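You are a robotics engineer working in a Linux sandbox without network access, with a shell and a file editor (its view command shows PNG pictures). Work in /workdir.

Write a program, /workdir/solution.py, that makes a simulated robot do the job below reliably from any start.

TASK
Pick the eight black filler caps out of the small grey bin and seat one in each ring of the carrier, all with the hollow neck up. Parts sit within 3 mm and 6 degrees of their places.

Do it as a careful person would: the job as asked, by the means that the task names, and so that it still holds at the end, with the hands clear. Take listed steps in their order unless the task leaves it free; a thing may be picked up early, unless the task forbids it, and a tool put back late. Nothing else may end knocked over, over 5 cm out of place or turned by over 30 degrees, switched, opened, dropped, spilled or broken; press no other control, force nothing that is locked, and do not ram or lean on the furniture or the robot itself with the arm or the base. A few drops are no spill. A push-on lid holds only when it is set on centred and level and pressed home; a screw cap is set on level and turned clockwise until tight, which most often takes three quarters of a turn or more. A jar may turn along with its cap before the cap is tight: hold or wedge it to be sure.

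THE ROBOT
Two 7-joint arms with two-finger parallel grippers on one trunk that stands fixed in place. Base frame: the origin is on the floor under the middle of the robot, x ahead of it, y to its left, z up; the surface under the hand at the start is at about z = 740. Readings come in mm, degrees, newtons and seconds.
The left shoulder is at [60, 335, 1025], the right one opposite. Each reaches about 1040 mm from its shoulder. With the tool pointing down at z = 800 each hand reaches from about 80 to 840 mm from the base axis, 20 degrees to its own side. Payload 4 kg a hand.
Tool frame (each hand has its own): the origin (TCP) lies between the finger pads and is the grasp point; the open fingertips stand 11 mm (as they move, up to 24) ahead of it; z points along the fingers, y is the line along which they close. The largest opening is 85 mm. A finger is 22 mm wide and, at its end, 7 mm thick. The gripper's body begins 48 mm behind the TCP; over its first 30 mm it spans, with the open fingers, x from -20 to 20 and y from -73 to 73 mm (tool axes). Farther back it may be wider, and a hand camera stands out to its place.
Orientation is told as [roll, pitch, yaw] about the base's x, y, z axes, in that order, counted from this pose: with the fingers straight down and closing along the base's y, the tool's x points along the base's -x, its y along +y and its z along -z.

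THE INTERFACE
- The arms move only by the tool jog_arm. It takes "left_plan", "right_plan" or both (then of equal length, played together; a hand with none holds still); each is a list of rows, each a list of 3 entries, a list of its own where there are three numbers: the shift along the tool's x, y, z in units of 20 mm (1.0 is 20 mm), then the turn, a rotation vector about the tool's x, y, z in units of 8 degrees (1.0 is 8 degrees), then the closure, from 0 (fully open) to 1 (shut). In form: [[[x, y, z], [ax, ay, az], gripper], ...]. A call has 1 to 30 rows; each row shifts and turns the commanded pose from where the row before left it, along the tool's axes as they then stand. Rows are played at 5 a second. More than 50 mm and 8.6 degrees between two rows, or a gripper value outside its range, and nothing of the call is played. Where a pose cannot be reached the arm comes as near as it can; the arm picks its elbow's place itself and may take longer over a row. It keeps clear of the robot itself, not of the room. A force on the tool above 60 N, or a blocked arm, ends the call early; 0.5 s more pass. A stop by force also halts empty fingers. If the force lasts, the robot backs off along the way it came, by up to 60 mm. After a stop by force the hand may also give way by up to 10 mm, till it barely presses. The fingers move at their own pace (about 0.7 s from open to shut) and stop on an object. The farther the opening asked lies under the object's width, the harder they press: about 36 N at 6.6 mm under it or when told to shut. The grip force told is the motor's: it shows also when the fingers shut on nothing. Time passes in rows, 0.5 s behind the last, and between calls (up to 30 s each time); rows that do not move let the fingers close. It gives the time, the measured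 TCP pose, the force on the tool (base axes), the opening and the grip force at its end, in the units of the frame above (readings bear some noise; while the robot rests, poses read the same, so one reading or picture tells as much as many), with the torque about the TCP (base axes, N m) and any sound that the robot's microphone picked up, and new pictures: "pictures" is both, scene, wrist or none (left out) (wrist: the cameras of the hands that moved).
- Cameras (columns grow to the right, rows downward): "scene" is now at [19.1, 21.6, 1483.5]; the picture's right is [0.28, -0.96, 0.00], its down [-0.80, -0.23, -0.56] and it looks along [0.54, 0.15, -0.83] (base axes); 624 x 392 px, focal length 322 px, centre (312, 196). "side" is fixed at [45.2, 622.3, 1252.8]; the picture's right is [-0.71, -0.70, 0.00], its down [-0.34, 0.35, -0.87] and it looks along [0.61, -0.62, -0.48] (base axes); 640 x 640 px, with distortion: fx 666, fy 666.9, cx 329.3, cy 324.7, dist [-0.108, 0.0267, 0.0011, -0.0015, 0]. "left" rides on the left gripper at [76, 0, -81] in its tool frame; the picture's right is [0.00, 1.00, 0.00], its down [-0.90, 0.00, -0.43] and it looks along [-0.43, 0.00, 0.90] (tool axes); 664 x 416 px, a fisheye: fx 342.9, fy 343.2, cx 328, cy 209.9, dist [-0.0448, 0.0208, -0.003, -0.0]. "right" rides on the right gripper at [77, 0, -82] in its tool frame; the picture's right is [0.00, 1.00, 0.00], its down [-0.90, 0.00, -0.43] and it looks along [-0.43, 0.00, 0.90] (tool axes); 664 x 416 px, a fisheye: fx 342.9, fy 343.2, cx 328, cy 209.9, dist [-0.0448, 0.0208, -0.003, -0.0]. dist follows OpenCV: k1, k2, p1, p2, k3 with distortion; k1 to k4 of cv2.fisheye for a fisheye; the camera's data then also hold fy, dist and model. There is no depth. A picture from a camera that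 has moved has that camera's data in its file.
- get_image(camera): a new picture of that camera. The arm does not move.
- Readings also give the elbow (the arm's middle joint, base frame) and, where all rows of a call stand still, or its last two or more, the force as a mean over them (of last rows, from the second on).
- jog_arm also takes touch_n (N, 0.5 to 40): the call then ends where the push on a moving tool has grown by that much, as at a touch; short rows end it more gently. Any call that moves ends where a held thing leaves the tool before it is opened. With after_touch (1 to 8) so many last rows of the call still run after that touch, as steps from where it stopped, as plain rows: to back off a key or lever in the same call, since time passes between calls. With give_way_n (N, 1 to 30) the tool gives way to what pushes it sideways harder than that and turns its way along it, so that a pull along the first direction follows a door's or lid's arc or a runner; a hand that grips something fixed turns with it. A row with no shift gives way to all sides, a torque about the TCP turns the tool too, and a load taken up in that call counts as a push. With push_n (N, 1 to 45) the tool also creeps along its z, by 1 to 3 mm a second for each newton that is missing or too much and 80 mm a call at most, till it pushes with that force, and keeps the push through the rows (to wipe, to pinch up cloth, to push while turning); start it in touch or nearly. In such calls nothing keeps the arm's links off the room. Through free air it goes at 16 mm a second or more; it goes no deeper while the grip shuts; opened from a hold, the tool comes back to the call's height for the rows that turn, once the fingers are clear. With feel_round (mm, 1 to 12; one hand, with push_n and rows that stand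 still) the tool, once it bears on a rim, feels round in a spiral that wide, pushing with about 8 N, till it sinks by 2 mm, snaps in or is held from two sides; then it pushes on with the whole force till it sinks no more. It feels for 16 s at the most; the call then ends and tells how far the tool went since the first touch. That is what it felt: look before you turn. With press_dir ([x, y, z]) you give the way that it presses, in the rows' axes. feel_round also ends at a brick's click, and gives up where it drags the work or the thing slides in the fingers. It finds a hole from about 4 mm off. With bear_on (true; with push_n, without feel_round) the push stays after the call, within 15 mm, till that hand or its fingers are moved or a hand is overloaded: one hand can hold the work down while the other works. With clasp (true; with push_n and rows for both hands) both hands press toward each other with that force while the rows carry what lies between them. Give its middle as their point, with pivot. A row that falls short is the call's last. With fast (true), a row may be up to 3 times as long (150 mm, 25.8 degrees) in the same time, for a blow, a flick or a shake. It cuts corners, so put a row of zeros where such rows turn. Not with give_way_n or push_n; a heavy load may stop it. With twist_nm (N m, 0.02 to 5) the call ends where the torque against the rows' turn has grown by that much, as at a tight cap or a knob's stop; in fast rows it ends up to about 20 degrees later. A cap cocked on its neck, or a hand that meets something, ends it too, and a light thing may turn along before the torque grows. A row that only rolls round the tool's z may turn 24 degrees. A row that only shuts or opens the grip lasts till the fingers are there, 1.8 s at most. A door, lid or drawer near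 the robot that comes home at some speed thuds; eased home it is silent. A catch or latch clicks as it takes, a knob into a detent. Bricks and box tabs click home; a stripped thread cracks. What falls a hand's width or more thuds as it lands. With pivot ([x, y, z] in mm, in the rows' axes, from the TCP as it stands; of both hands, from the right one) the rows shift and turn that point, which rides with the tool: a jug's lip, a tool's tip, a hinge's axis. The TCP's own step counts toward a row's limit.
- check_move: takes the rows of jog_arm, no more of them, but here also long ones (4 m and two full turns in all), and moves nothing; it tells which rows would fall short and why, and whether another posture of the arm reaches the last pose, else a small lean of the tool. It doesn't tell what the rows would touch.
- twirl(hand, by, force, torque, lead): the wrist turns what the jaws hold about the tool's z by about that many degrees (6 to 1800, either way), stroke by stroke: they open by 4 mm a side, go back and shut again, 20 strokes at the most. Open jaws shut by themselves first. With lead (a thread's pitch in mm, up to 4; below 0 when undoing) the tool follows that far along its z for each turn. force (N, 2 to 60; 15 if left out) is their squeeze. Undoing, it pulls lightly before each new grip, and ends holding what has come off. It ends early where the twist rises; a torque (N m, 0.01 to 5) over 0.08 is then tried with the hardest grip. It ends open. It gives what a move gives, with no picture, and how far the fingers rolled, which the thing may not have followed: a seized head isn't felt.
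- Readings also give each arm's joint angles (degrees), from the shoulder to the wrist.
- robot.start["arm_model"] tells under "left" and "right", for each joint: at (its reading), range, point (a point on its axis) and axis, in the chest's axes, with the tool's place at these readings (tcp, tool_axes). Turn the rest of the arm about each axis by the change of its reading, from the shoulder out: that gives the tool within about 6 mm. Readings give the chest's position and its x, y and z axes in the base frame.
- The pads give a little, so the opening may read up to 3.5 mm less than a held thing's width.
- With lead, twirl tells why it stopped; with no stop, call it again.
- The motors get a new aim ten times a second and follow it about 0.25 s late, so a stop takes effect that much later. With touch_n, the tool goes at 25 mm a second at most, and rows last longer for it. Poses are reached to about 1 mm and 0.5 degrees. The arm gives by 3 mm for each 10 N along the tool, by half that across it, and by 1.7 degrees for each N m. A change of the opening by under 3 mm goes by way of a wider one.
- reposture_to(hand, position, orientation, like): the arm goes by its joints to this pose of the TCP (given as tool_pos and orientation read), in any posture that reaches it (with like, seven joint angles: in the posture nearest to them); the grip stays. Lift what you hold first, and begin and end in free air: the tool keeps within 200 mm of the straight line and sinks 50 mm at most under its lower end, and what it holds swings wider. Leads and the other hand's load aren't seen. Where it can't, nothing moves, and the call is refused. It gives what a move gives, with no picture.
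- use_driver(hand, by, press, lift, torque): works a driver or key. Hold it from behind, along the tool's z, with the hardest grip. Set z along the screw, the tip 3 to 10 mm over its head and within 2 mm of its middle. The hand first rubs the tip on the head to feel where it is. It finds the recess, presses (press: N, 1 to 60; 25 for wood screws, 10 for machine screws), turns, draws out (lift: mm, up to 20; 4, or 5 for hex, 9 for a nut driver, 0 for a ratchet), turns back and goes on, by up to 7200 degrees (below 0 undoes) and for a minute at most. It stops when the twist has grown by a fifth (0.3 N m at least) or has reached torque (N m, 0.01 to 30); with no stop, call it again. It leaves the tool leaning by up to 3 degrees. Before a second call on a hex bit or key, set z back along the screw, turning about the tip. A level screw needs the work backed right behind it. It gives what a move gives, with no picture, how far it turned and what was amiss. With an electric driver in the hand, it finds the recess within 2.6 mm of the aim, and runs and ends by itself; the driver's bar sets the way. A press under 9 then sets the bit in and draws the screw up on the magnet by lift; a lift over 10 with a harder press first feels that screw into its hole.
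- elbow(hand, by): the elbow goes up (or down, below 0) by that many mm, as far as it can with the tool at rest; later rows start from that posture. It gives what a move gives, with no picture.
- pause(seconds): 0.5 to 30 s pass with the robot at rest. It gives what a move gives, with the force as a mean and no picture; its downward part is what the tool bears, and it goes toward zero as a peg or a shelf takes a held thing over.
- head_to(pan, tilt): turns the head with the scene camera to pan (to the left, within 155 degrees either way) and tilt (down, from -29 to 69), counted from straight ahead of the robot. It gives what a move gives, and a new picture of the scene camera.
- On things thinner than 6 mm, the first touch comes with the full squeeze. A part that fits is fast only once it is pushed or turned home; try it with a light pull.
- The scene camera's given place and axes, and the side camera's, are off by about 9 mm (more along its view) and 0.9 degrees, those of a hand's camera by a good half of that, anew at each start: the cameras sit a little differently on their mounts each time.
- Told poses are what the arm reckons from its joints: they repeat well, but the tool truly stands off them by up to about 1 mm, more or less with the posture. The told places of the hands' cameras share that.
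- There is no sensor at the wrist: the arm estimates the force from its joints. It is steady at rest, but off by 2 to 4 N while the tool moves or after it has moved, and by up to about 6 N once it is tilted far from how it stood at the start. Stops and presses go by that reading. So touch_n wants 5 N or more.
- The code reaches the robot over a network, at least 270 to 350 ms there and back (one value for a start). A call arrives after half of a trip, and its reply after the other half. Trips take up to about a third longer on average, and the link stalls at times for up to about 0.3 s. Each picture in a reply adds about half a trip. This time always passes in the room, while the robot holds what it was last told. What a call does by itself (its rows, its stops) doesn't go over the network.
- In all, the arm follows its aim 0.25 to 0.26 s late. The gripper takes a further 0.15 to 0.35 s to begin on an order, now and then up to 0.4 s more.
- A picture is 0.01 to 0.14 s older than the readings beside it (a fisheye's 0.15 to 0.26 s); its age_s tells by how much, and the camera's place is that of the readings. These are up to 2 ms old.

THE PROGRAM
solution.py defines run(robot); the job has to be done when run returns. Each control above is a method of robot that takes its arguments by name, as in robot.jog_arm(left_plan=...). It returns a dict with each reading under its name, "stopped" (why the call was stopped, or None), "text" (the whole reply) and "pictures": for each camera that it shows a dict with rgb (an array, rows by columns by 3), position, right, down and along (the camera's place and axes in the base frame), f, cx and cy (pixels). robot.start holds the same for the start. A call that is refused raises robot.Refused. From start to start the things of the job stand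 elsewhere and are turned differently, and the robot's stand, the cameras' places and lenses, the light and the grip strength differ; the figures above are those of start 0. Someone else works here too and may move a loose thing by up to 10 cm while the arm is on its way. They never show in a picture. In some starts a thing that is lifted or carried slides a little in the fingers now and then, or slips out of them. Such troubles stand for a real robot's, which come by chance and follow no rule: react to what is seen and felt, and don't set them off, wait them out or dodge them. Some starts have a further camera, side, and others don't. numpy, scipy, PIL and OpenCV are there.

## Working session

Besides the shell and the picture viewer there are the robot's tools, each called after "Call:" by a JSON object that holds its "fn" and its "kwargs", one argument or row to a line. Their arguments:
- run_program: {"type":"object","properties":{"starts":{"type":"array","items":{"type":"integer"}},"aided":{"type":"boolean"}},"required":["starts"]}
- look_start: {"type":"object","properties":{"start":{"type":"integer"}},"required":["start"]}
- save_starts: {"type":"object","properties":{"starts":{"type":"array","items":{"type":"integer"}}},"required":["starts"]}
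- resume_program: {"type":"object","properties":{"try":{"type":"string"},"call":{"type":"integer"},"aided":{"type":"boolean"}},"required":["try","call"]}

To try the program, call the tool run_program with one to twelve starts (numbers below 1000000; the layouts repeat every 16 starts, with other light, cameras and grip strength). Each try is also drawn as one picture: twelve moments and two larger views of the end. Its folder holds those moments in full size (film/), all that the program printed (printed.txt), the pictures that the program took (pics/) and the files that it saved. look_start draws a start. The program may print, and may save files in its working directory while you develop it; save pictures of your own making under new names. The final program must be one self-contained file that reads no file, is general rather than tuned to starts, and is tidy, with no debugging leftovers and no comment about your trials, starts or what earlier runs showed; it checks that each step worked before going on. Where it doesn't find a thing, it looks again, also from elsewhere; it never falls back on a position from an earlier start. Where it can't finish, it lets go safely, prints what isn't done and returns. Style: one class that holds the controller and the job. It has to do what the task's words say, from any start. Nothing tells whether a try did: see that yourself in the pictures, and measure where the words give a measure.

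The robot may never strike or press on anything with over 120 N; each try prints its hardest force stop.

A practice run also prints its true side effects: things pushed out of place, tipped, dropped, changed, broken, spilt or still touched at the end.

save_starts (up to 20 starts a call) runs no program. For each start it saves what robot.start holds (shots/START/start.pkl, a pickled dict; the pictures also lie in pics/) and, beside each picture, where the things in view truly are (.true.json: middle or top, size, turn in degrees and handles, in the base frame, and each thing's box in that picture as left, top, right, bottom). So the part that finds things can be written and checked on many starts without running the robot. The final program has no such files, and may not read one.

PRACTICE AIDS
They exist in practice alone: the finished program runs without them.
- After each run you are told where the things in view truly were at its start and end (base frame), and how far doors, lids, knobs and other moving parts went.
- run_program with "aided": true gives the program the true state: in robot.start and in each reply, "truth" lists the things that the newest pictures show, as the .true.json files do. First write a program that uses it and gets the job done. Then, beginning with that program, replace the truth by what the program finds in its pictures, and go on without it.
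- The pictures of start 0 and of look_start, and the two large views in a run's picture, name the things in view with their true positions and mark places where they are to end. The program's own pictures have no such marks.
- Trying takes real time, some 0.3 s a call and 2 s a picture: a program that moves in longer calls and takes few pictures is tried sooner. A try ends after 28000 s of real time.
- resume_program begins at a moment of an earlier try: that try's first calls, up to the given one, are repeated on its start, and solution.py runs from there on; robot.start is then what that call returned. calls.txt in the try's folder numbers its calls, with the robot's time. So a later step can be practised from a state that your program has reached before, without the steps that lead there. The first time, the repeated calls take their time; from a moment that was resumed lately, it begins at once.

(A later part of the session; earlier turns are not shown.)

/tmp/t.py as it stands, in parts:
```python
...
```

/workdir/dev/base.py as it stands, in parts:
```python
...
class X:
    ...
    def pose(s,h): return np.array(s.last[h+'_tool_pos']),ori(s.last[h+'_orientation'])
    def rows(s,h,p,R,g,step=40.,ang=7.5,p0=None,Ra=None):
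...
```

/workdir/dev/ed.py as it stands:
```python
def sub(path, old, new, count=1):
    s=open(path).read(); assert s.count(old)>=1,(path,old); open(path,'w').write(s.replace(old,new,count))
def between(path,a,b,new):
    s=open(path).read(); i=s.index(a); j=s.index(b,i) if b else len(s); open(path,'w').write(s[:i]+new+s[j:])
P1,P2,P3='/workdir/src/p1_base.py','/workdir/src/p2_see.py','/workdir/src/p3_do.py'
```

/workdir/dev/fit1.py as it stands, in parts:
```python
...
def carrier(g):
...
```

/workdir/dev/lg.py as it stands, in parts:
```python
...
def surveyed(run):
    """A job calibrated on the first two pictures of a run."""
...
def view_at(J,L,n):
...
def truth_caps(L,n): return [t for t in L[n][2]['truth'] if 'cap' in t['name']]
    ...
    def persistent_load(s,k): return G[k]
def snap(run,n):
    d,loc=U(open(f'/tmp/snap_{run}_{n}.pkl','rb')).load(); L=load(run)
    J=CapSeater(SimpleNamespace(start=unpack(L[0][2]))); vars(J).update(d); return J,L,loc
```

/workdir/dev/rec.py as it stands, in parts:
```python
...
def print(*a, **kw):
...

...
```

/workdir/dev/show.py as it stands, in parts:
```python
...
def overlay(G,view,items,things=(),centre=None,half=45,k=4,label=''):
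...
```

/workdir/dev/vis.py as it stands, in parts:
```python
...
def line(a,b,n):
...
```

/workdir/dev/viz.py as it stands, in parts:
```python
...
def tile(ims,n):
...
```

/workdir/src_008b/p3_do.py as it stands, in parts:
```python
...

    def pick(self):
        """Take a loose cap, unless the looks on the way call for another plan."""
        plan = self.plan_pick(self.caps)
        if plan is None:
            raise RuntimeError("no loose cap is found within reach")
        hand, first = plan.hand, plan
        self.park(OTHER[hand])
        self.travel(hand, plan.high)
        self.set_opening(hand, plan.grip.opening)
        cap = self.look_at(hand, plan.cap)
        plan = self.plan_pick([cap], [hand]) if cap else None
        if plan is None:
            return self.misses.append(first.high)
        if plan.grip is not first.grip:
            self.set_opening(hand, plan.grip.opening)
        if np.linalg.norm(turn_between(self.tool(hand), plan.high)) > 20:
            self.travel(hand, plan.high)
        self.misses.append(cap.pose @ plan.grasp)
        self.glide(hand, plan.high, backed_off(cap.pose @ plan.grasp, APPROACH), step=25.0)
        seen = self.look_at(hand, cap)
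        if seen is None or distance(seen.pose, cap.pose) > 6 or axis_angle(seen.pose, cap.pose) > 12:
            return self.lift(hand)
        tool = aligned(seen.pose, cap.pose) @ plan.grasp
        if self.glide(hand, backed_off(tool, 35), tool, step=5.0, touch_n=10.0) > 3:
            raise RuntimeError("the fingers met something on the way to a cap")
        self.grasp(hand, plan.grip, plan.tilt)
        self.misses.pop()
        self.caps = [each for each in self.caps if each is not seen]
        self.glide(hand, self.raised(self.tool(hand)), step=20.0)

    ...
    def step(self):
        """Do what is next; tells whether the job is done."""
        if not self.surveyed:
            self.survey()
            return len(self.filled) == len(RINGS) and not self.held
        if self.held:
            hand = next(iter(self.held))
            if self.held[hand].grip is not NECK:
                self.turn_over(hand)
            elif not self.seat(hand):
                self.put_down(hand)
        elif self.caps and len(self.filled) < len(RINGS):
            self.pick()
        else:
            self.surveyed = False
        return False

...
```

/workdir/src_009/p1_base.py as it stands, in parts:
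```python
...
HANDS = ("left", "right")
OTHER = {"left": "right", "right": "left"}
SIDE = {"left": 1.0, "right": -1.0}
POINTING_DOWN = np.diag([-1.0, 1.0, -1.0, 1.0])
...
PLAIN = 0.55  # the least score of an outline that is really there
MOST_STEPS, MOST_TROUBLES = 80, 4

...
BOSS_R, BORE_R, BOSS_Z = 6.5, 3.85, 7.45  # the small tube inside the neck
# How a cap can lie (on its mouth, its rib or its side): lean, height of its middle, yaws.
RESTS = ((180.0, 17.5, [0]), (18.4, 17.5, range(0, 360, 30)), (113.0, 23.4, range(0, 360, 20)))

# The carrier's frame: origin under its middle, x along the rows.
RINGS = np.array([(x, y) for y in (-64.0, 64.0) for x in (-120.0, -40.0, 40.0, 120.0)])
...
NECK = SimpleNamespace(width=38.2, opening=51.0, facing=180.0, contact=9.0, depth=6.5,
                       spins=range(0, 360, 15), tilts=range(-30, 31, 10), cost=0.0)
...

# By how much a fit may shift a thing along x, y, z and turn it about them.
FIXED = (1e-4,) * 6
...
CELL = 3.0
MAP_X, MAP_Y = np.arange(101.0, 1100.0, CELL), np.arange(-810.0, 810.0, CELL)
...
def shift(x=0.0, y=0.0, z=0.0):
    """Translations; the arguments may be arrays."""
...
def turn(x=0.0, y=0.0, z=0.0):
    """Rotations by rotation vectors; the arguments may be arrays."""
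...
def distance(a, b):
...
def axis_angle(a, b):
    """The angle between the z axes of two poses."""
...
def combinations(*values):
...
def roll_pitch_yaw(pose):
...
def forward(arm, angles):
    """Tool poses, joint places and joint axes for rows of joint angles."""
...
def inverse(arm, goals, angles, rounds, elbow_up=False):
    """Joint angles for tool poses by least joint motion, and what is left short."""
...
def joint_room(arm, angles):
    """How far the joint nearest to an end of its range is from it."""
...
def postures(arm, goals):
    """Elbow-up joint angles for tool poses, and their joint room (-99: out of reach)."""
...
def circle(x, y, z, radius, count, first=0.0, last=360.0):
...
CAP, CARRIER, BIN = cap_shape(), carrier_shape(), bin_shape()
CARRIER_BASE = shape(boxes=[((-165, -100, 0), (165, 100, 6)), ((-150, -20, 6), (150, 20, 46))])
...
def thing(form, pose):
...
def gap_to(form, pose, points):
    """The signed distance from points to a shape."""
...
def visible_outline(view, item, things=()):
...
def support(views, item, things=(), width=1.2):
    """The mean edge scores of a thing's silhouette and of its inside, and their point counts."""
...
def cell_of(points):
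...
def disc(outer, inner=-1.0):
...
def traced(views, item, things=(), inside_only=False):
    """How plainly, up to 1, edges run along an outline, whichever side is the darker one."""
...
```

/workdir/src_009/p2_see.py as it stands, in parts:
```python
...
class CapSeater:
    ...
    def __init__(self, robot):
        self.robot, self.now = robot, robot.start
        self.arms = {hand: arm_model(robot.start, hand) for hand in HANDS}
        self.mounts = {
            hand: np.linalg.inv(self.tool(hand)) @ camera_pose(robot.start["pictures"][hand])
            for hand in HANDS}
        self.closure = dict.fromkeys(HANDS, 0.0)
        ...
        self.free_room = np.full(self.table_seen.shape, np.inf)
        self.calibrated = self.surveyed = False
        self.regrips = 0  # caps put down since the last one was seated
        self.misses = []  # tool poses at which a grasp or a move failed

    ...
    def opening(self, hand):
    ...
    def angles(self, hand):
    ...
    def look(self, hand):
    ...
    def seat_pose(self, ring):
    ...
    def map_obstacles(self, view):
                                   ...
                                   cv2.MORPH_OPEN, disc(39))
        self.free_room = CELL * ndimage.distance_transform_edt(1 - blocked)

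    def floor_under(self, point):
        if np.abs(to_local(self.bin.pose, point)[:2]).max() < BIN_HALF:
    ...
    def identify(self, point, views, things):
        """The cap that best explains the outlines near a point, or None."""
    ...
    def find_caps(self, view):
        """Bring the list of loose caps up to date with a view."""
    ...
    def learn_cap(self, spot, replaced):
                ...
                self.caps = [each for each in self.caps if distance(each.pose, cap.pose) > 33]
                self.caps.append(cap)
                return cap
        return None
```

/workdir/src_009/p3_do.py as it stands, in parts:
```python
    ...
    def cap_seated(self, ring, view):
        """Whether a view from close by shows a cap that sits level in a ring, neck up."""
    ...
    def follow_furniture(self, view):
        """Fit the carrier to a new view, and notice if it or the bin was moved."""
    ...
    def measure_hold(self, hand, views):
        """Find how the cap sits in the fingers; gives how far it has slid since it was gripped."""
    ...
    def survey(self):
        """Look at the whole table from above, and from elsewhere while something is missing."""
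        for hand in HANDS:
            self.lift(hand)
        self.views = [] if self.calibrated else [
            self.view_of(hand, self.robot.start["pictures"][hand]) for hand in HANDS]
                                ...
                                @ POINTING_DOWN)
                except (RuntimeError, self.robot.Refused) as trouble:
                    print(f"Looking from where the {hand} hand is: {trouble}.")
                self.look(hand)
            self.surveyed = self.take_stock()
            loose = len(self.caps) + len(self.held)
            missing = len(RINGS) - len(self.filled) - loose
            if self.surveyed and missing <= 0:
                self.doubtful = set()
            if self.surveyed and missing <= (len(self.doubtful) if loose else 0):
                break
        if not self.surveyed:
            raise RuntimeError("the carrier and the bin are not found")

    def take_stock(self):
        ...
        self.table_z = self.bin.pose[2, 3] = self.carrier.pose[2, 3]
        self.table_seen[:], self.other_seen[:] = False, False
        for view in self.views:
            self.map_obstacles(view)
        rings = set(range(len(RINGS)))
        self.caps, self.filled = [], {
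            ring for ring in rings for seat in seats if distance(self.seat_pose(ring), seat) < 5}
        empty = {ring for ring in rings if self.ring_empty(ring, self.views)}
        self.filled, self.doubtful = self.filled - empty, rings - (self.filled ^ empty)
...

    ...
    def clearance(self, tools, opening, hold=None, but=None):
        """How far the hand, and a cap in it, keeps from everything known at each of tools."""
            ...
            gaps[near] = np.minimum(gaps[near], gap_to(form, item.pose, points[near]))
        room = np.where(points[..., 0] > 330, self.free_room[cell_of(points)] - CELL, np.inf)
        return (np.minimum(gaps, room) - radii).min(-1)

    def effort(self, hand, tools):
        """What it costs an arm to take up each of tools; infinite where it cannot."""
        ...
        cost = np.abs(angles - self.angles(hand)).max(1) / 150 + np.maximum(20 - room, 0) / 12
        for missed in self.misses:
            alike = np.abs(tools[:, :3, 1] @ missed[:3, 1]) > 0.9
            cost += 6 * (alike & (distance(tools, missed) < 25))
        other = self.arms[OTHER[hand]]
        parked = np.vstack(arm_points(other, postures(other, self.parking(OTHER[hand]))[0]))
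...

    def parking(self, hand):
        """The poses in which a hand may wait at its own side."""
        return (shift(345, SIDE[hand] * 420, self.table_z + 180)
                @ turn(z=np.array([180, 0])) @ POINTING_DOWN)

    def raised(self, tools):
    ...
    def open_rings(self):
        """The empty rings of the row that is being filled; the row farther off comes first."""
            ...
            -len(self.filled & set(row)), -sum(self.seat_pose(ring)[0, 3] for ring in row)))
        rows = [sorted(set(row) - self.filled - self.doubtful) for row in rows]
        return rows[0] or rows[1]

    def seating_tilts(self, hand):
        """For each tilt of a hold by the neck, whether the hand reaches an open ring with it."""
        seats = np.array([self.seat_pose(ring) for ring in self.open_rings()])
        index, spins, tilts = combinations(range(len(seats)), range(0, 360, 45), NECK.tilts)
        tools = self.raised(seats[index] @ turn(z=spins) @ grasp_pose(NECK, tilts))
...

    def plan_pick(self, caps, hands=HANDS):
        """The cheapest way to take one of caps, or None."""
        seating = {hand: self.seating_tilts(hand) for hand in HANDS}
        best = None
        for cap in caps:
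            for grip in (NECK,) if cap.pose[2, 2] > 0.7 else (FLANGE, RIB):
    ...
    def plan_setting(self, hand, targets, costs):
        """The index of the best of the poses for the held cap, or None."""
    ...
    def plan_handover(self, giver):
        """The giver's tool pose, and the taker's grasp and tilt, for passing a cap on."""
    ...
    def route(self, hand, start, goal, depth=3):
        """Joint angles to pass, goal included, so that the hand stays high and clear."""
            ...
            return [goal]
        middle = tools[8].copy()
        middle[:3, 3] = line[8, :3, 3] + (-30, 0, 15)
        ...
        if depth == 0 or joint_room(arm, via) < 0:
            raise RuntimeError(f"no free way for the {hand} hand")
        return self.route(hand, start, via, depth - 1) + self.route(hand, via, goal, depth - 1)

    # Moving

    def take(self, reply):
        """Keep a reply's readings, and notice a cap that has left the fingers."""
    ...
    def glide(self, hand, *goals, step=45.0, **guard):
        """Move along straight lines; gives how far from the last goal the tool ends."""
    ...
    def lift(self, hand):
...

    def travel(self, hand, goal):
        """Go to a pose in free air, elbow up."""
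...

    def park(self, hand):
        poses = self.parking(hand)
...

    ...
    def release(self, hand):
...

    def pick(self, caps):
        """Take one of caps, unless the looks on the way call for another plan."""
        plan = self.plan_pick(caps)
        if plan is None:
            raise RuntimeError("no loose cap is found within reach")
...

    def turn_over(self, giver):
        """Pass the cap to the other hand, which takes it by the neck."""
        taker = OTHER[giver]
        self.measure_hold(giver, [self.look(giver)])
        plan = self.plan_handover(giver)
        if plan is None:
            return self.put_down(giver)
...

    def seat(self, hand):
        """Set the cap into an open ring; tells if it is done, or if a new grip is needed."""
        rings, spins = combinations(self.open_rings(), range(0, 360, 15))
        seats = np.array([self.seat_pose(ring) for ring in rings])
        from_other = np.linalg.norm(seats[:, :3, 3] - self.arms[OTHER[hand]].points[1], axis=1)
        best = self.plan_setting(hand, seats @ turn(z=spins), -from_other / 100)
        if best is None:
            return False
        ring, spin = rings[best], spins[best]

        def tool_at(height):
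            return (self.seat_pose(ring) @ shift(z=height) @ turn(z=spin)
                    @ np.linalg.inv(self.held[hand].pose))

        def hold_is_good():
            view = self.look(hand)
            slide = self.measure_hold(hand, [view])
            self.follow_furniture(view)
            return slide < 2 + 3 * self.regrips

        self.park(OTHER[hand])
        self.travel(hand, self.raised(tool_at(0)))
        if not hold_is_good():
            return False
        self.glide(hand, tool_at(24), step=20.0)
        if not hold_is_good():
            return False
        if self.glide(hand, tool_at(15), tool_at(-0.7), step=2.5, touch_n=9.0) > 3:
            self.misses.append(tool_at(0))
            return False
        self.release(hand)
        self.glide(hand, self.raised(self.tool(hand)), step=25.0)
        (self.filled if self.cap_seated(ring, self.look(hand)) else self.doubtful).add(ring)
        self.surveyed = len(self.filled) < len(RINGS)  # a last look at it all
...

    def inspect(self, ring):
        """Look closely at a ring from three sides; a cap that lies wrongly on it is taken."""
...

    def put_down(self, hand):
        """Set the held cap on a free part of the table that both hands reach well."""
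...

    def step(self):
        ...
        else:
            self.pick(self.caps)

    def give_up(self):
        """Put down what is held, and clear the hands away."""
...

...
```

View /workdir/v/a.png

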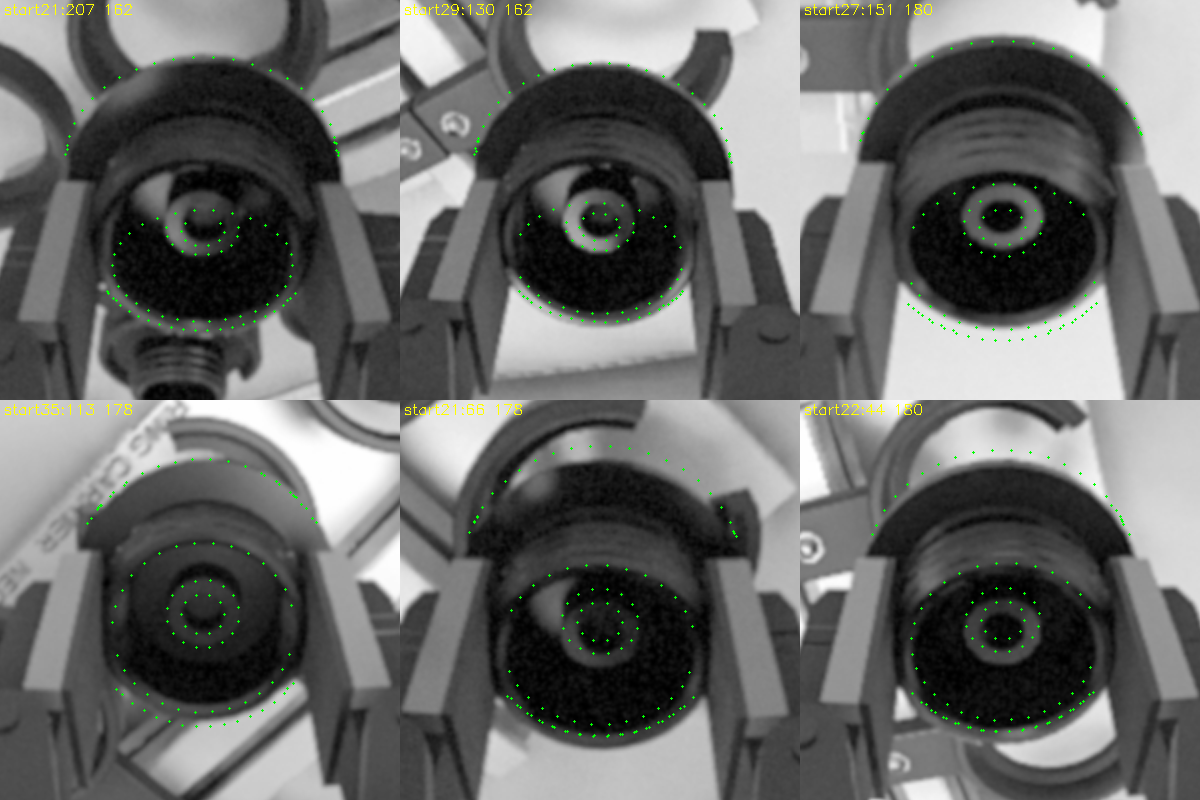

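```bash
cd /workdir && sed -i 's/^def snap(run,n):/def wrapped(): pass\ndef snap(run,n):/; s/vars(J).update(d); return/d.pop("step",0); vars(J).update(d); return/' dev/lg.py && python3 /tmp/t.py
```

```text
009_start16 left [  -2.   86.  -21.  124. -106.   96. -102.] [   0.   49.    0.   60.    0.   71. -127.] [412. -37. 892.] [676. 326. 886.] held ['left']
 z [892. 903. 909. 909. 903. 892. 877. 859. 840. 822. 808. 798. 796. 802. 818. 846. 886.]
 gaps [ 14.  13.  -5. -32. -42. -31. -17.   2.   5.  -4. -11. -17. -19. -35. -20. -11.  35.]
009_start25 right [-1. 58.  0. 50.  1. 43. -1.] [  10.   63.    0.  120. -100.   91.  -87.] [ 869. -344.  886.] [414.  44. 900.] held ['right']
 z [886. 842. 807. 780. 763. 753. 752. 757. 768. 783. 801. 820. 840. 858. 875. 889. 900.]
 gaps [  9.  -3. -24.  -7. -24. -30. -30. -20.  -7. -17. -24.  -4.  -6.  -1.   5.  17.  28.]
12 478.5729256314004 0.31488416 [588. 222. 739.]
51 375.0591772362226 0.4653733 [ 673. -108.  739.]
[(array([774., 346., 757.]), np.float64(18.35787860341019))] {0, 1, 2, 3, np.int64(5), 6, 7} set() 10
[([714.0, 460.0, 803.0], 180), ([538.0, 356.0, 803.0], 180), ([658.0, 311.0, 803.0], 180), ([775.0, 347.0, 757.0], 162), ([630.0, 236.0, 803.0], 180), ([566.0, 431.0, 803.0], 180), ([687.0, 386.0, 803.0], 180), ([594.0, 506.0, 803.0], 180)]
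```

View /workdir/v/a.png

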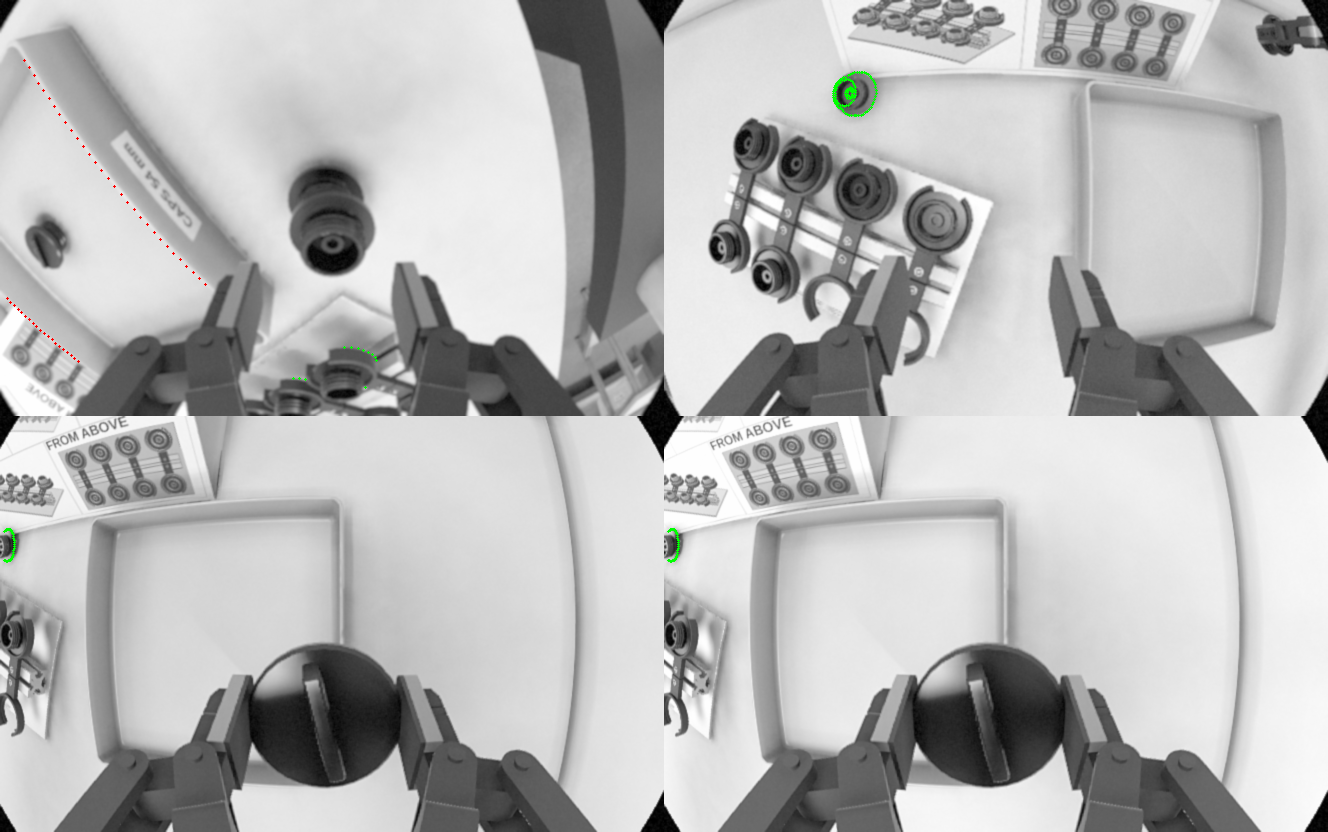

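```bash
cd /workdir && cat > /tmp/e4.py <<'EOF'
exec(open('/workdir/dev/ed.py').read())
between(P1,"# How a cap can lie","# The carrier's frame",'''# How a cap can lie: lean, height of its middle, yaws.
RESTS = ((180.0, 17.5, [0]),  # on its mouth
         (0.0, 17.5, [0]),  # upright on its rib
         (18.4, 17.5, range(0, 360, 30)),  # on its rib and its flange
         (113.0, 23.4, range(0, 360, 20)))  # on its side

''')
sub(P1,"# By how much a fit may","PARKING = {\"left\": (330, 530), \"right\": (345, -420)}  # the right side has a wall\n\n# By how much a fit may")
sub(P1,"MOST_STEPS, MOST_TROUBLES = 80, 4","MOST_STEPS, MOST_TROUBLES = 120, 12")
sub(P2,"        self.regrips = 0  # caps put down since the last one was seated\n","")
sub(P2,"        self.calibrated = self.surveyed = False\n","        self.far_edge = np.inf  # of the table\n        self.calibrated = self.surveyed = False\n")
sub(P2,'''        self.free_room = CELL * ndimage.distance_transform_edt(1 - blocked)
''','''        self.free_room = CELL * ndimage.distance_transform_edt(1 - blocked)
        self.far_edge = MAP_X[cv2.erode(self.table_seen.astype(np.uint8), disc(15)).any(1)].max(initial=0)
''')
# clearance with overhang
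sub(P3,'''        room = np.where(points[..., 0] > 330, self.free_room[cell_of(points)] - CELL, np.inf)
        return (np.minimum(gaps, room) - radii).min(-1)
''','''        # The instruction card leans back against the wall, so there is room over its foot.
        foot = points - 0.35 * (points[..., 2:] - self.table_z) * (1, 0, 0)
        over_card = np.minimum(self.free_room[cell_of(foot)], self.far_edge - points[..., 0])
        room = np.maximum(self.free_room[cell_of(points)], over_card) - CELL
        return (np.minimum(gaps, np.where(points[..., 0] > 330, room, np.inf)) - radii).min(-1)
''')
sub(P3,'''        for missed in self.misses:
            alike = np.abs(tools[:, :3, 1] @ missed[:3, 1]) > 0.9
            cost += 6 * (alike & (distance(tools, missed) < 25))
''','''        failures = sum((np.abs(tools[:, :3, 1] @ missed[:3, 1]) > 0.9)
                       & (distance(tools, missed) < 25) for missed in self.misses)
        cost += np.where(failures < 3, 6 * failures, np.inf)
''')
sub(P3,"shift(345, SIDE[hand] * 420, self.table_z + 180)\n                @ turn(z=np.array([180, 0])) @ POINTING_DOWN)","shift(*PARKING[hand], self.table_z + 180) @ turn(z=[180, 0]) @ POINTING_DOWN)")
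sub(P3,"        return (shift(*PARKING[hand], self.table_z + 180) @ turn(z=[180, 0]) @ POINTING_DOWN)","        return shift(*PARKING[hand], self.table_z + 180) @ turn(z=[180, 0]) @ POINTING_DOWN")
sub(P3,'''        rows = [sorted(set(row) - self.filled - self.doubtful) for row in rows]
''','''        rows = [[ring for ring in row if ring not in self.filled | self.doubtful
                 and all(distance(cap.pose, self.seat_pose(ring)) > 55 for cap in self.caps)]
                for row in rows]
''')
sub(P3,"        seats = np.array([self.seat_pose(ring) for ring in self.open_rings()])\n        index,","        seats = np.array([self.seat_pose(ring) for ring in self.open_rings() or range(len(RINGS))])\n        index,")
between(P3,"        middle = tools[8].copy()","    # Moving",'''        back, up = combinations((30, 90, -20), (15, 60, 110))
        middles = shift(*(line[8] - tools[8])[:3, 3]) @ shift(-back, 0, up) @ tools[8]
        vias, short = inverse(arm, middles, angles[[8] * len(middles)], 10)
        gaps = self.clearance(middles, self.opening(hand), self.held.get(hand))
        costs = np.where((short < 3) & (joint_room(arm, vias) > 0),
                         np.maximum(30 - gaps, 0) + np.hypot(back - 30, up) / 10, np.inf)
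        if depth == 0 or np.isinf(costs.min()):
            raise RuntimeError(f"no free way for the {hand} hand")
        via = vias[costs.argmin()]
        return self.route(hand, start, via, depth - 1) + self.route(hand, via, goal, depth - 1)

''')
between(P3,"    def travel(self, hand, goal):","    def park(self, hand):",'''    def swing(self, hand, angles, pose):
        """Go to a pose by the joints or, where that is refused, along the same way by rows."""
        try:
            self.take(self.robot.reposture_to(
                hand=hand, position=pose[:3, 3].tolist(),
                orientation=roll_pitch_yaw(pose).tolist(), like=angles.tolist()))
        except self.robot.Refused:
            way = forward(self.arms[hand], np.linspace(self.angles(hand), angles, 9)[1:-1])[0]
            self.glide(hand, *way, pose, step=25.0)

    def travel(self, hand, goal):
        """Go to a pose in free air, elbow up."""
        arm = self.arms[hand]
        (angles,), (room,) = postures(arm, goal[None])
        if room < 0:
            raise RuntimeError(f"the {hand} hand cannot reach where it is to go")
        self.lift(hand)
        if np.abs(angles - self.angles(hand)).max() < 25 and distance(self.tool(hand), goal) < 60:
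            self.glide(hand, goal)
        else:
            for via in self.route(hand, self.angles(hand), angles):
                self.swing(hand, via, goal if via is angles else forward(arm, via[None])[0][0])
                if self.now["stopped"]:
                    break
        if distance(self.tool(hand), goal) > 4:
            self.misses.append(goal)
            raise RuntimeError(f"the {hand} hand stopped on its way")

''')
sub(P3,'''            raise RuntimeError(f"no free way for the {hand} hand")
''','''            self.misses.append(tools[-1])
            raise RuntimeError(f"no free way for the {hand} hand")
''')
# pick
sub(P3,'''    def pick(self, caps):
        """Take one of caps, unless the looks on the way call for another plan."""
        plan = self.plan_pick(caps)
''','''    def pick(self):
        """Take a loose cap, unless the looks on the way call for another plan."""
        perched = [cap for cap in self.caps if cap.pose[2, 3] > self.table_z + 40]
        plan = self.plan_pick(perched) or self.plan_pick(self.caps)
''')
sub(P3,"            self.pick(self.caps)\n","            self.pick()\n")
sub(P3,"        seating = {hand: self.seating_tilts(hand) for hand in HANDS}\n        best = None\n","        seating = {hand: self.seating_tilts(hand) for hand in HANDS if caps}\n        best = None\n")
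sub(P3,'''        taker = OTHER[giver]
        self.measure_hold(giver, [self.look(giver)])
        plan = self.plan_handover(giver)
''','''        taker, plan = OTHER[giver], self.plan_handover(giver)
''')
between(P3,"    def seat(self, hand):","    def inspect(self, ring):",'''    def seat(self, hand):
        """Set the cap into an open ring, unless the looks on the way call for another plan."""
        rings, spins = combinations(self.open_rings(), range(0, 360, 15))
        seats = np.array([self.seat_pose(ring) for ring in rings]) @ turn(z=spins)
        from_other = np.linalg.norm(seats[:, :3, 3] - self.arms[OTHER[hand]].points[1], axis=1)
        best = self.plan_setting(hand, seats, -from_other / 100)
        if best is None:
            return self.put_down(hand)
        ring, spin = rings[best], spins[best]

        def tool_at(height):
            return (self.seat_pose(ring) @ shift(z=height) @ turn(z=spin)
                    @ np.linalg.inv(self.held[hand].pose))

        self.park(OTHER[hand])
        self.travel(hand, self.raised(tool_at(0)))
        for above, below, step in ((50, 24, 5.0), (15, -0.7, 2.5)):
            view = self.look(hand)
            if np.isinf(self.measure_hold(hand, [view])):
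                return self.put_down(hand)
            self.follow_furniture(view)
            if self.plan_setting(hand, seats[[best]], np.zeros(1)) is None:
                return None
            if self.glide(hand, tool_at(above), tool_at(below), step=step, touch_n=9.0) > 5.5:
                self.doubtful.add(ring)
                return self.put_down(hand)
        self.release(hand)
        self.glide(hand, self.raised(self.tool(hand)), step=25.0)
        (self.filled if self.cap_seated(ring, self.look(hand)) else self.doubtful).add(ring)
        self.surveyed = len(self.filled) < len(RINGS)  # a last look at it all
        return None

''')
sub(P3,'''        if cap:
            self.caps.append(cap)
            self.pick([cap])
        if not self.held:
            raise RuntimeError("something lies wrongly on a ring")
''','''        if cap is None:
            raise RuntimeError("it is not plain what lies on a ring")
        self.caps = [each for each in self.caps if distance(each.pose, cap.pose) > 33] + [cap]
        return None
''')
between(P3,"    def put_down(self, hand):","    def give_up(self):",'''    def room_at(self, places):
        """How far points on the table are from everything known."""
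        things = self.things() + [thing(CARRIER_BASE, self.carrier.pose)]
        return np.min([self.free_room[cell_of(places)] * self.table_seen[cell_of(places)]]
                      + [gap_to(item.form, item.pose, places + (0, 0, 20)) for item in things], 0)

    def put_down(self, hand):
        """Set the held cap on a free part of the table that both hands reach well."""
        x, y = combinations(range(340, 660, 30), range(-300, 301, 30))
        places = shift(x, y, self.table_z)
        room = self.room_at(places[:, :3, 3])
        costs = np.hypot(x - 480, y) / 100 + np.where(room > 45, np.maximum(85 - room, 0) / 10, np.inf)
        index, rest, yaw = combinations(np.argsort(costs)[:4], (0, 1, 3), range(0, 360, 30))
        lean, height = np.array([each[:2] for each in RESTS])[rest].T
        targets = np.vstack([places[index] @ shift(z=height) @ turn(z=yaw) @ turn(y=way * lean)
                             for way in (1, -1)])
        best = self.plan_setting(hand, targets, np.tile(costs[index] + 3 * (rest > 1), 2))
        if best is None:
            raise RuntimeError("there is no place to put the cap down")
        target = targets[best]
        self.park(OTHER[hand])
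        self.travel(hand, self.raised(target @ np.linalg.inv(self.held[hand].pose)))
        view = self.look(hand)
        self.measure_hold(hand, [view])
        self.find_caps(view)
        if any(distance(cap.pose, target) < 70 for cap in self.caps):
            return
        tool = target @ np.linalg.inv(self.held[hand].pose)
        if self.glide(hand, shift(z=45) @ tool, shift(z=-3) @ tool, step=4.0, touch_n=8.0) > 15:
            self.misses += [tool] * 3
            raise RuntimeError("something is in the way of putting the cap down")
        self.release(hand)
        self.caps.append(thing(CAP, target))
        self.glide(hand, self.raised(self.tool(hand)), step=25.0)
        self.views = []
        self.find_caps(self.look(hand))

    def step(self):
        """Do what is next."""
        hand = next(iter(self.held), None)
        if not self.surveyed:
            self.survey()
        elif hand and not self.open_rings():
            self.put_down(hand)
        elif hand and self.held[hand].grip is NECK:
            self.seat(hand)
        elif hand:
            self.turn_over(hand)
        elif self.doubtful:
            self.inspect(self.doubtful.pop())
        else:
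            self.pick()

''')
sub(P3,'''            loose = len(self.caps) + len(self.held)
            missing = len(RINGS) - len(self.filled) - loose
            if self.surveyed and missing <= 0:
                self.doubtful = set()
            if self.surveyed and missing <= (len(self.doubtful) if loose else 0):
                break
''','''            missing = len(RINGS) - len(self.filled) - len(self.caps) - len(self.held)
            if missing <= 0:
                self.doubtful = set()
            if self.surveyed and missing <= (0 if searching else len(self.doubtful)):
                break
''')
sub(P3,'''        for hand in HANDS:
            self.lift(hand)
        self.views = [] if''','''        searching = not (self.caps or self.held or len(self.filled) == len(RINGS))
        for hand in HANDS:
            self.lift(hand)
        self.views = [] if''')
sub(P3,'''        self.caps, self.filled = [], {
            ring for ring in rings for seat in seats if distance(self.seat_pose(ring), seat) < 5}
''','''        self.filled = {ring for ring in rings for seat in seats
                       if distance(self.seat_pose(ring), seat) < 5}
''')
sub(P3,"                except (RuntimeError, self.robot.Refused) as trouble:\n                    print(f\"Looking from","                except RuntimeError as trouble:\n                    print(f\"Looking from")
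EOF
python3 /tmp/e4.py; cat > /tmp/t.py <<'EOF'
exec(open('/workdir/dev/lg.py').read())
np.set_printoptions(precision=0,suppress=True,linewidth=220)
def fresh(run,n):
    J,L,loc=snap(run,n); J.misses=[]
    J.far_edge=MAP_X[cv2.erode(J.table_seen.astype(np.uint8), disc(15)).any(1)].max(initial=0); print('far',J.far_edge,'seen near', MAP_X[J.table_seen[:,250:290].all(1)].min()); return J,L,loc
for run,n in (('009_start16',197),('009_start25',206),('009_start27',226)):
    J,L,loc=fresh(run,n); h=loc['hand']; A=J.arms[h]; q1=postures(A,loc['goal'][None])[0][0]; q0=J.angles(h)
    try:
        for v in J.route(h,q0,q1): print('  ',v,forward(A,v[None])[0][0,:3,3])
    except RuntimeError as e: print(e)
J,L,_=fresh('009_start18',277); p=J.plan_pick(J.caps); print(p and (p.hand,p.cost,p.tilt))
print(postures(J.arms['left'],J.parking('left')))
EOF
python3 /tmp/t.py
```

```text
Traceback (most recent call last):
  File "/tmp/t.py", line 7, in <module>
    J,L,loc=fresh(run,n); h=loc['hand']; A=J.arms[h]; q1=postures(A,loc['goal'][None])[0][0]; q0=J.angles(h)
            ~~~~~^^^^^^^
  File "/tmp/t.py", line 5, in fresh
    J.far_edge=MAP_X[cv2.erode(J.table_seen.astype(np.uint8), disc(15)).any(1)].max(initial=0); print('far',J.far_edge,'seen near', MAP_X[J.table_seen[:,250:290].all(1)].min()); return J,L,loc
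                                                                                                                                    ~~~~~~~~~~~~~~~~~~~~~~~~~~~~~~~~~~~~~~~~~^^
ValueError: zero-size array to reduction operation minimum which has no identity
```

```bash
cd /workdir && python3 - <<'EOF'
exec(open('/workdir/dev/ed.py').read())
sub(P3,"        self.table_seen[:], self.other_seen[:] = False, False\n","")
EOF
cat > /tmp/t.py <<'EOF'
exec(open('/workdir/dev/lg.py').read())
np.set_printoptions(precision=0,suppress=True,linewidth=220)
ims=[]
def fresh(run,n):
    J,L,loc=snap(run,n); J.misses=[]; K,_=surveyed(run)
    for k in ('far_edge','table_seen','other_seen','free_room'): setattr(J,k,getattr(K,k))
    im=np.zeros(J.table_seen.shape+(3,),np.uint8); im[J.table_seen]=(0,140,0); im[J.free_room==0]=(0,0,200)
    x,y=combinations(range(340, 660, 30), range(-300, 301, 30)); P=shift(x,y,J.table_z)[:,:3,3]; r=J.room_at(P)
    for c,rr in zip(zip(*cell_of(P)),r): cv2.circle(im,(int(c[1]),int(c[0])),2,(255,255,255) if rr>45 else (255,0,0),-1)
    ims.append(im[::-1,::-1].copy()); print(run,'far',J.far_edge); return J,L,loc
for run,n in (('009_start16',197),('009_start25',206),('009_start27',226)):
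    J,L,loc=fresh(run,n); h=loc['hand']; A=J.arms[h]; q1=postures(A,loc['goal'][None])[0][0]; q0=J.angles(h)
    try:
        for v in J.route(h,q0,q1): print('  ',v,forward(A,v[None])[0][0,:3,3])
    except RuntimeError as e: print(e)
J,L,_=fresh('009_start18',277); p=J.plan_pick(J.caps); print(p and (p.hand,p.cost,p.tilt))
print(postures(J.arms['left'],J.parking('left')))
cv2.imwrite('v/a.png',tile(ims,2))
EOF
python3 /tmp/t.py
```

```text
009_start16 far 1052.0
   [  -7.   72.  -18.  125.  -91.  100. -104.] [ 392.    8. 1010.]
   [ -10.   68.  -14.  104.  -76.  103. -118.] [ 433.   53. 1008.]
   [  -9.   71.   -8.   61.  -48.  108. -133.] [514. 144. 904.]
   [  -6.   56.   -4.   55.  -24.   99. -132.] [565. 235. 910.]
   [   0.   49.    0.   60.    0.   71. -127.] [676. 326. 886.]
009_start25 far 989.0
   [ -0.  52.   2.  53. -21.  74. -34.] [ 711. -247.  912.]
   [ -1.  59.   4.  54. -44.  94. -62.] [ 612. -150.  908.]
   [  10.   63.    0.  120. -100.   91.  -87.] [414.  44. 900.]
009_start27 far 1058.0
   [  50.   39.    0.   82.    6.   66. -143.] [400.  36. 886.]
009_start18 far 995.0
('left', np.float64(1.1353750335325434), np.int64(0))
(array([[ -37.,   13.,    0.,  117.,    0.,   49.,   37.],
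       [ -37.,   13.,    0.,  117.,    0.,   49., -143.]]), array([28., 28.]))
```

View /workdir/v/a.png

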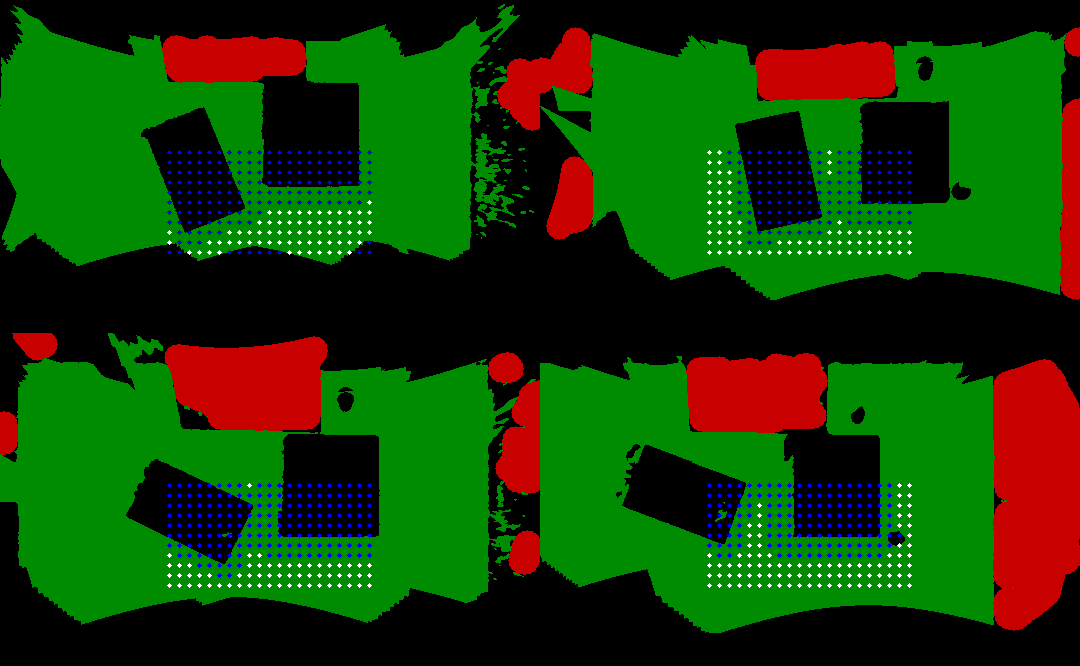

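```bash
cd /workdir && python3 - <<'EOF'
exec(open('/workdir/dev/ed.py').read())
sub(P2,"        self.far_edge = np.inf  # of the table\n","")
sub(P2,"        self.far_edge = MAP_X[cv2.erode(self.table_seen.astype(np.uint8), disc(15)).any(1)].max(initial=0)\n","")
between(P3,"        over_card = ","    def effort(",'''        room = np.where(points[..., 0] > 330, self.free_room[cell_of(foot)] - CELL, np.inf)
        return (np.minimum(gaps, room) - radii).min(-1)

''')
EOF
cat > dev/t_close.py <<'EOF'
exec(open('/workdir/dev/lg.py').read())
import re,collections
conf=collections.Counter(); furn=[]
for run in sys.argv[1:]:
    J,L=surveyed(run); notes=open(f'runs/{run}/notes.txt').read(); prev=None
    for m in re.finditer(r'#(\d+)\]\s+look_at err',notes):
        n=int(m[1]); v=view_at(J,L,n); T=[t for t in truth_caps(L,n) if t['centre'][2]<790]
        t=min(T,key=lambda t:np.linalg.norm((np.array(t['centre'])-v.tool[:3,3]-60*v.tool[:3,2])[:2])); c=np.array(t['centre'],float)
        others=[J.carrier,J.bin]+[thing(CAP,shift(*x['centre'])) for x in truth_caps(L,n) if x is not t]
        furn.append([(len(visible_outline(v,i,others).points),traced([v],i,others)) if distance(v.pose,i.pose)<380 else (0,0) for i in (J.carrier,J.bin)])
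        vs=[prev[1],v] if prev and n-prev[0]<5 else [v]; prev=(n,v)
        if t['tilt']==0 and n%2: continue
        cap=J.identify(c+(3,-2,0),vs,others); got=cap and round(180-axis_angle(cap.pose,shift()))
        ok=cap is not None and abs(got-t['tilt'])<5
        conf[(t['tilt'],len(vs),ok)]+=1
        if not ok: print(run,n,len(vs),'truth',t['tilt'],'got',got)
print(sorted(conf.items()))
f=np.array(furn)
for k in (0,1):
    g=f[f[:,k,0]>=50,k]; print('furn',k,len(g),[(int(a),round(b,2)) for a,b in g[np.argsort(g[:,1])[:8]].tolist()])
EOF
(python3 dev/t_close.py 009_start{16,18,21,22,23} > /tmp/a.txt 2>&1 &); python3 dev/t_close.py 009_start{27,29,35,20,25} ; sleep 15; cat /tmp/a.txt
```

```text
Traceback (most recent call last):
  File "/workdir/dev/t_close.py", line 8, in <module>
    t=min(T,key=lambda t:np.linalg.norm((np.array(t['centre'])-v.tool[:3,3]-60*v.tool[:3,2])[:2])); c=np.array(t['centre'],float)
ValueError: min() iterable argument is empty
```

```bash
cd /workdir && sed -i "s/^        t=min(T,key/        if not T: continue\n        t=min(T,key/; s/^        others=\[J.carrier/        if np.linalg.norm((c-v.tool[:3,3]-60*v.tool[:3,2])[:2])>70: continue\n        others=[J.carrier/" dev/t_close.py; sleep 30; cat /tmp/a.txt; python3 dev/t_close.py 009_start{27,29,35,20,25}; cat /tmp/a.txt
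```

```text
009_start16 32 1 truth 162 got None
009_start16 35 2 truth 162 got None
009_start16 56 2 truth 162 got None
009_start16 168 2 truth 0 got None
009_start18 79 1 truth 162 got None
009_start18 82 2 truth 162 got None
009_start21 11 1 truth 162 got None
009_start21 32 1 truth 162 got None
009_start21 35 2 truth 162 got None
009_start21 54 1 truth 162 got None
009_start21 57 2 truth 162 got None
009_start21 101 1 truth 162 got None
009_start21 104 2 truth 162 got None
009_start22 35 1 truth 162 got None
009_start22 38 2 truth 162 got None
009_start22 130 1 truth 0 got None
009_start22 196 1 truth 0 got None
Traceback (most recent call last):
  File "/workdir/dev/t_close.py", line 8, in <module>
    if not T: continue
      ^^^^^^^^^^^^^^^^
ValueError: min() iterable argument is empty
009_start29 12 1 truth 162 got None
009_start29 15 2 truth 162 got None
009_start35 37 1 truth 162 got None
009_start35 40 2 truth 162 got None
009_start35 107 2 truth 162 got None
009_start20 32 1 truth 162 got None
009_start20 35 2 truth 162 got None
009_start20 104 2 truth 162 got None
009_start20 160 1 truth 0 got None
009_start25 12 1 truth 162 got None
009_start25 15 2 truth 162 got None
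[((0, 1, False), 1), ((0, 1, True), 6), ((0, 2, True), 5), ((162, 1, False), 4), ((162, 1, True), 21), ((162, 2, False), 6), ((162, 2, True), 19), ((180, 1, True), 8), ((180, 2, True), 8)]
furn 0 3 [(69, 0.72), (54, 0.75), (73, 0.84)]
furn 1 46 [(71, 0.79), (73, 0.81), (51, 0.82), (74, 0.82), (62, 0.83), (78, 0.83), (57, 0.84), (87, 0.84)]
009_start16 32 1 truth 162 got None
009_start16 35 2 truth 162 got None
009_start16 56 2 truth 162 got None
009_start16 168 2 truth 0 got None
009_start18 79 1 truth 162 got None
009_start18 82 2 truth 162 got None
009_start21 11 1 truth 162 got None
009_start21 32 1 truth 162 got None
009_start21 35 2 truth 162 got None
009_start21 54 1 truth 162 got None
009_start21 57 2 truth 162 got None
009_start21 101 1 truth 162 got None
009_start21 104 2 truth 162 got None
009_start22 35 1 truth 162 got None
009_start22 38 2 truth 162 got None
009_start22 130 1 truth 0 got None
009_start22 196 1 truth 0 got None
Traceback (most recent call last):
  File "/workdir/dev/t_close.py", line 8, in <module>
    if not T: continue
      ^^^^^^^^^^^^^^^^
ValueError: min() iterable argument is empty
```

```bash
cd /workdir && cat > /tmp/t.py <<'EOF'
exec(open('/workdir/dev/lg.py').read())
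ims=[]
for run,n in (('009_start29',15),('009_start21',35),('009_start20',160)):
    J,L=surveyed(run); v=view_at(J,L,n); T=truth_caps(L,n)
    t=min(T,key=lambda t:np.linalg.norm((np.array(t['centre'])-v.tool[:3,3]-60*v.tool[:3,2])[:2])); c=np.array(t['centre'],float)
    print([x['centre'] for x in T],c,v.tool[:3,3])
    others=[J.carrier,J.bin]+[thing(CAP,shift(*x['centre'])) for x in T if x is not t]
    for d in ((0,0,0),(3,-2,0)):
        cap=J.identify(c+d,[v],others); print(cap and cap.pose[:3,3])
    near=min(J.caps,key=lambda k:np.linalg.norm(k.pose[:3,3]-c)); f=support([v],near,others); print(vars(f),traced([v],near,others))
    ims.append(show.overlay(G,v,[(near,(0,255,0))],others,centre=c,half=70,k=3))
cv2.imwrite('v/a.png',tile(ims,3))
EOF
python3 /tmp/t.py; grep "#1[25]\]" runs/009_start29/notes.txt
```

```text
[[588.0, -22.0, 762.0], [487.0, -82.0, 757.0], [584.0, -200.0, 762.0], [671.0, -60.0, 762.0], [678.0, -158.0, 762.0], [760.0, -21.0, 762.0], [756.0, -108.0, 762.0], [758.0, -198.0, 762.0]] [588. -22. 762.] [596.  -23.9 837.8]
None
None
{'rim': np.float64(0.36736682057380676), 'mouth': np.float64(0.7629626043911638), 'both': np.float32(0.55543685), 'count': np.int64(64), 'mouth_count': np.int64(58)} 0.7880027
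[[538.0, -72.0, 762.0], [394.0, -197.0, 757.0], [534.0, -250.0, 762.0], [682.0, 383.0, 803.0], [629.0, -207.0, 762.0], [854.0, -268.0, 757.0], [706.0, -158.0, 762.0], [598.0, -357.0, 757.0]] [538. -72. 762.] [546.  -73.3 836.4]
None
None
{'rim': np.float64(0.44982572283063615), 'mouth': np.float64(0.4562880417396282), 'both': np.float32(0.452754), 'count': np.int64(70), 'mouth_count': np.int64(58)} 0.68309915
[[643.0, 273.0, 803.0], [681.0, 127.0, 803.0], [566.0, 297.0, 803.0], [719.0, 250.0, 803.0], [605.0, 152.0, 803.0], [760.0, -21.0, 762.0], [490.0, 320.0, 803.0], [780.0, -299.0, 757.0]] [760. -21. 762.] [758.7 -23.5 884.8]
None
None
{'rim': np.float64(0.7412649487692212), 'mouth': np.float32(0.0), 'both': np.float32(0.74126494), 'count': np.int64(63), 'mouth_count': np.int64(0)} 0.9359366
[41s #12]   look_at err [-0.1 -0.   0.7] tilt 162/162 3 views; caps 8
[41s #12] plan left 38.2 tilt 10 cost 0.3 [587.9 -22.  762.7]
[45s #15]   look_at err [ 0.1 -0.   0.5] tilt 162/162 1 views; caps 8
```

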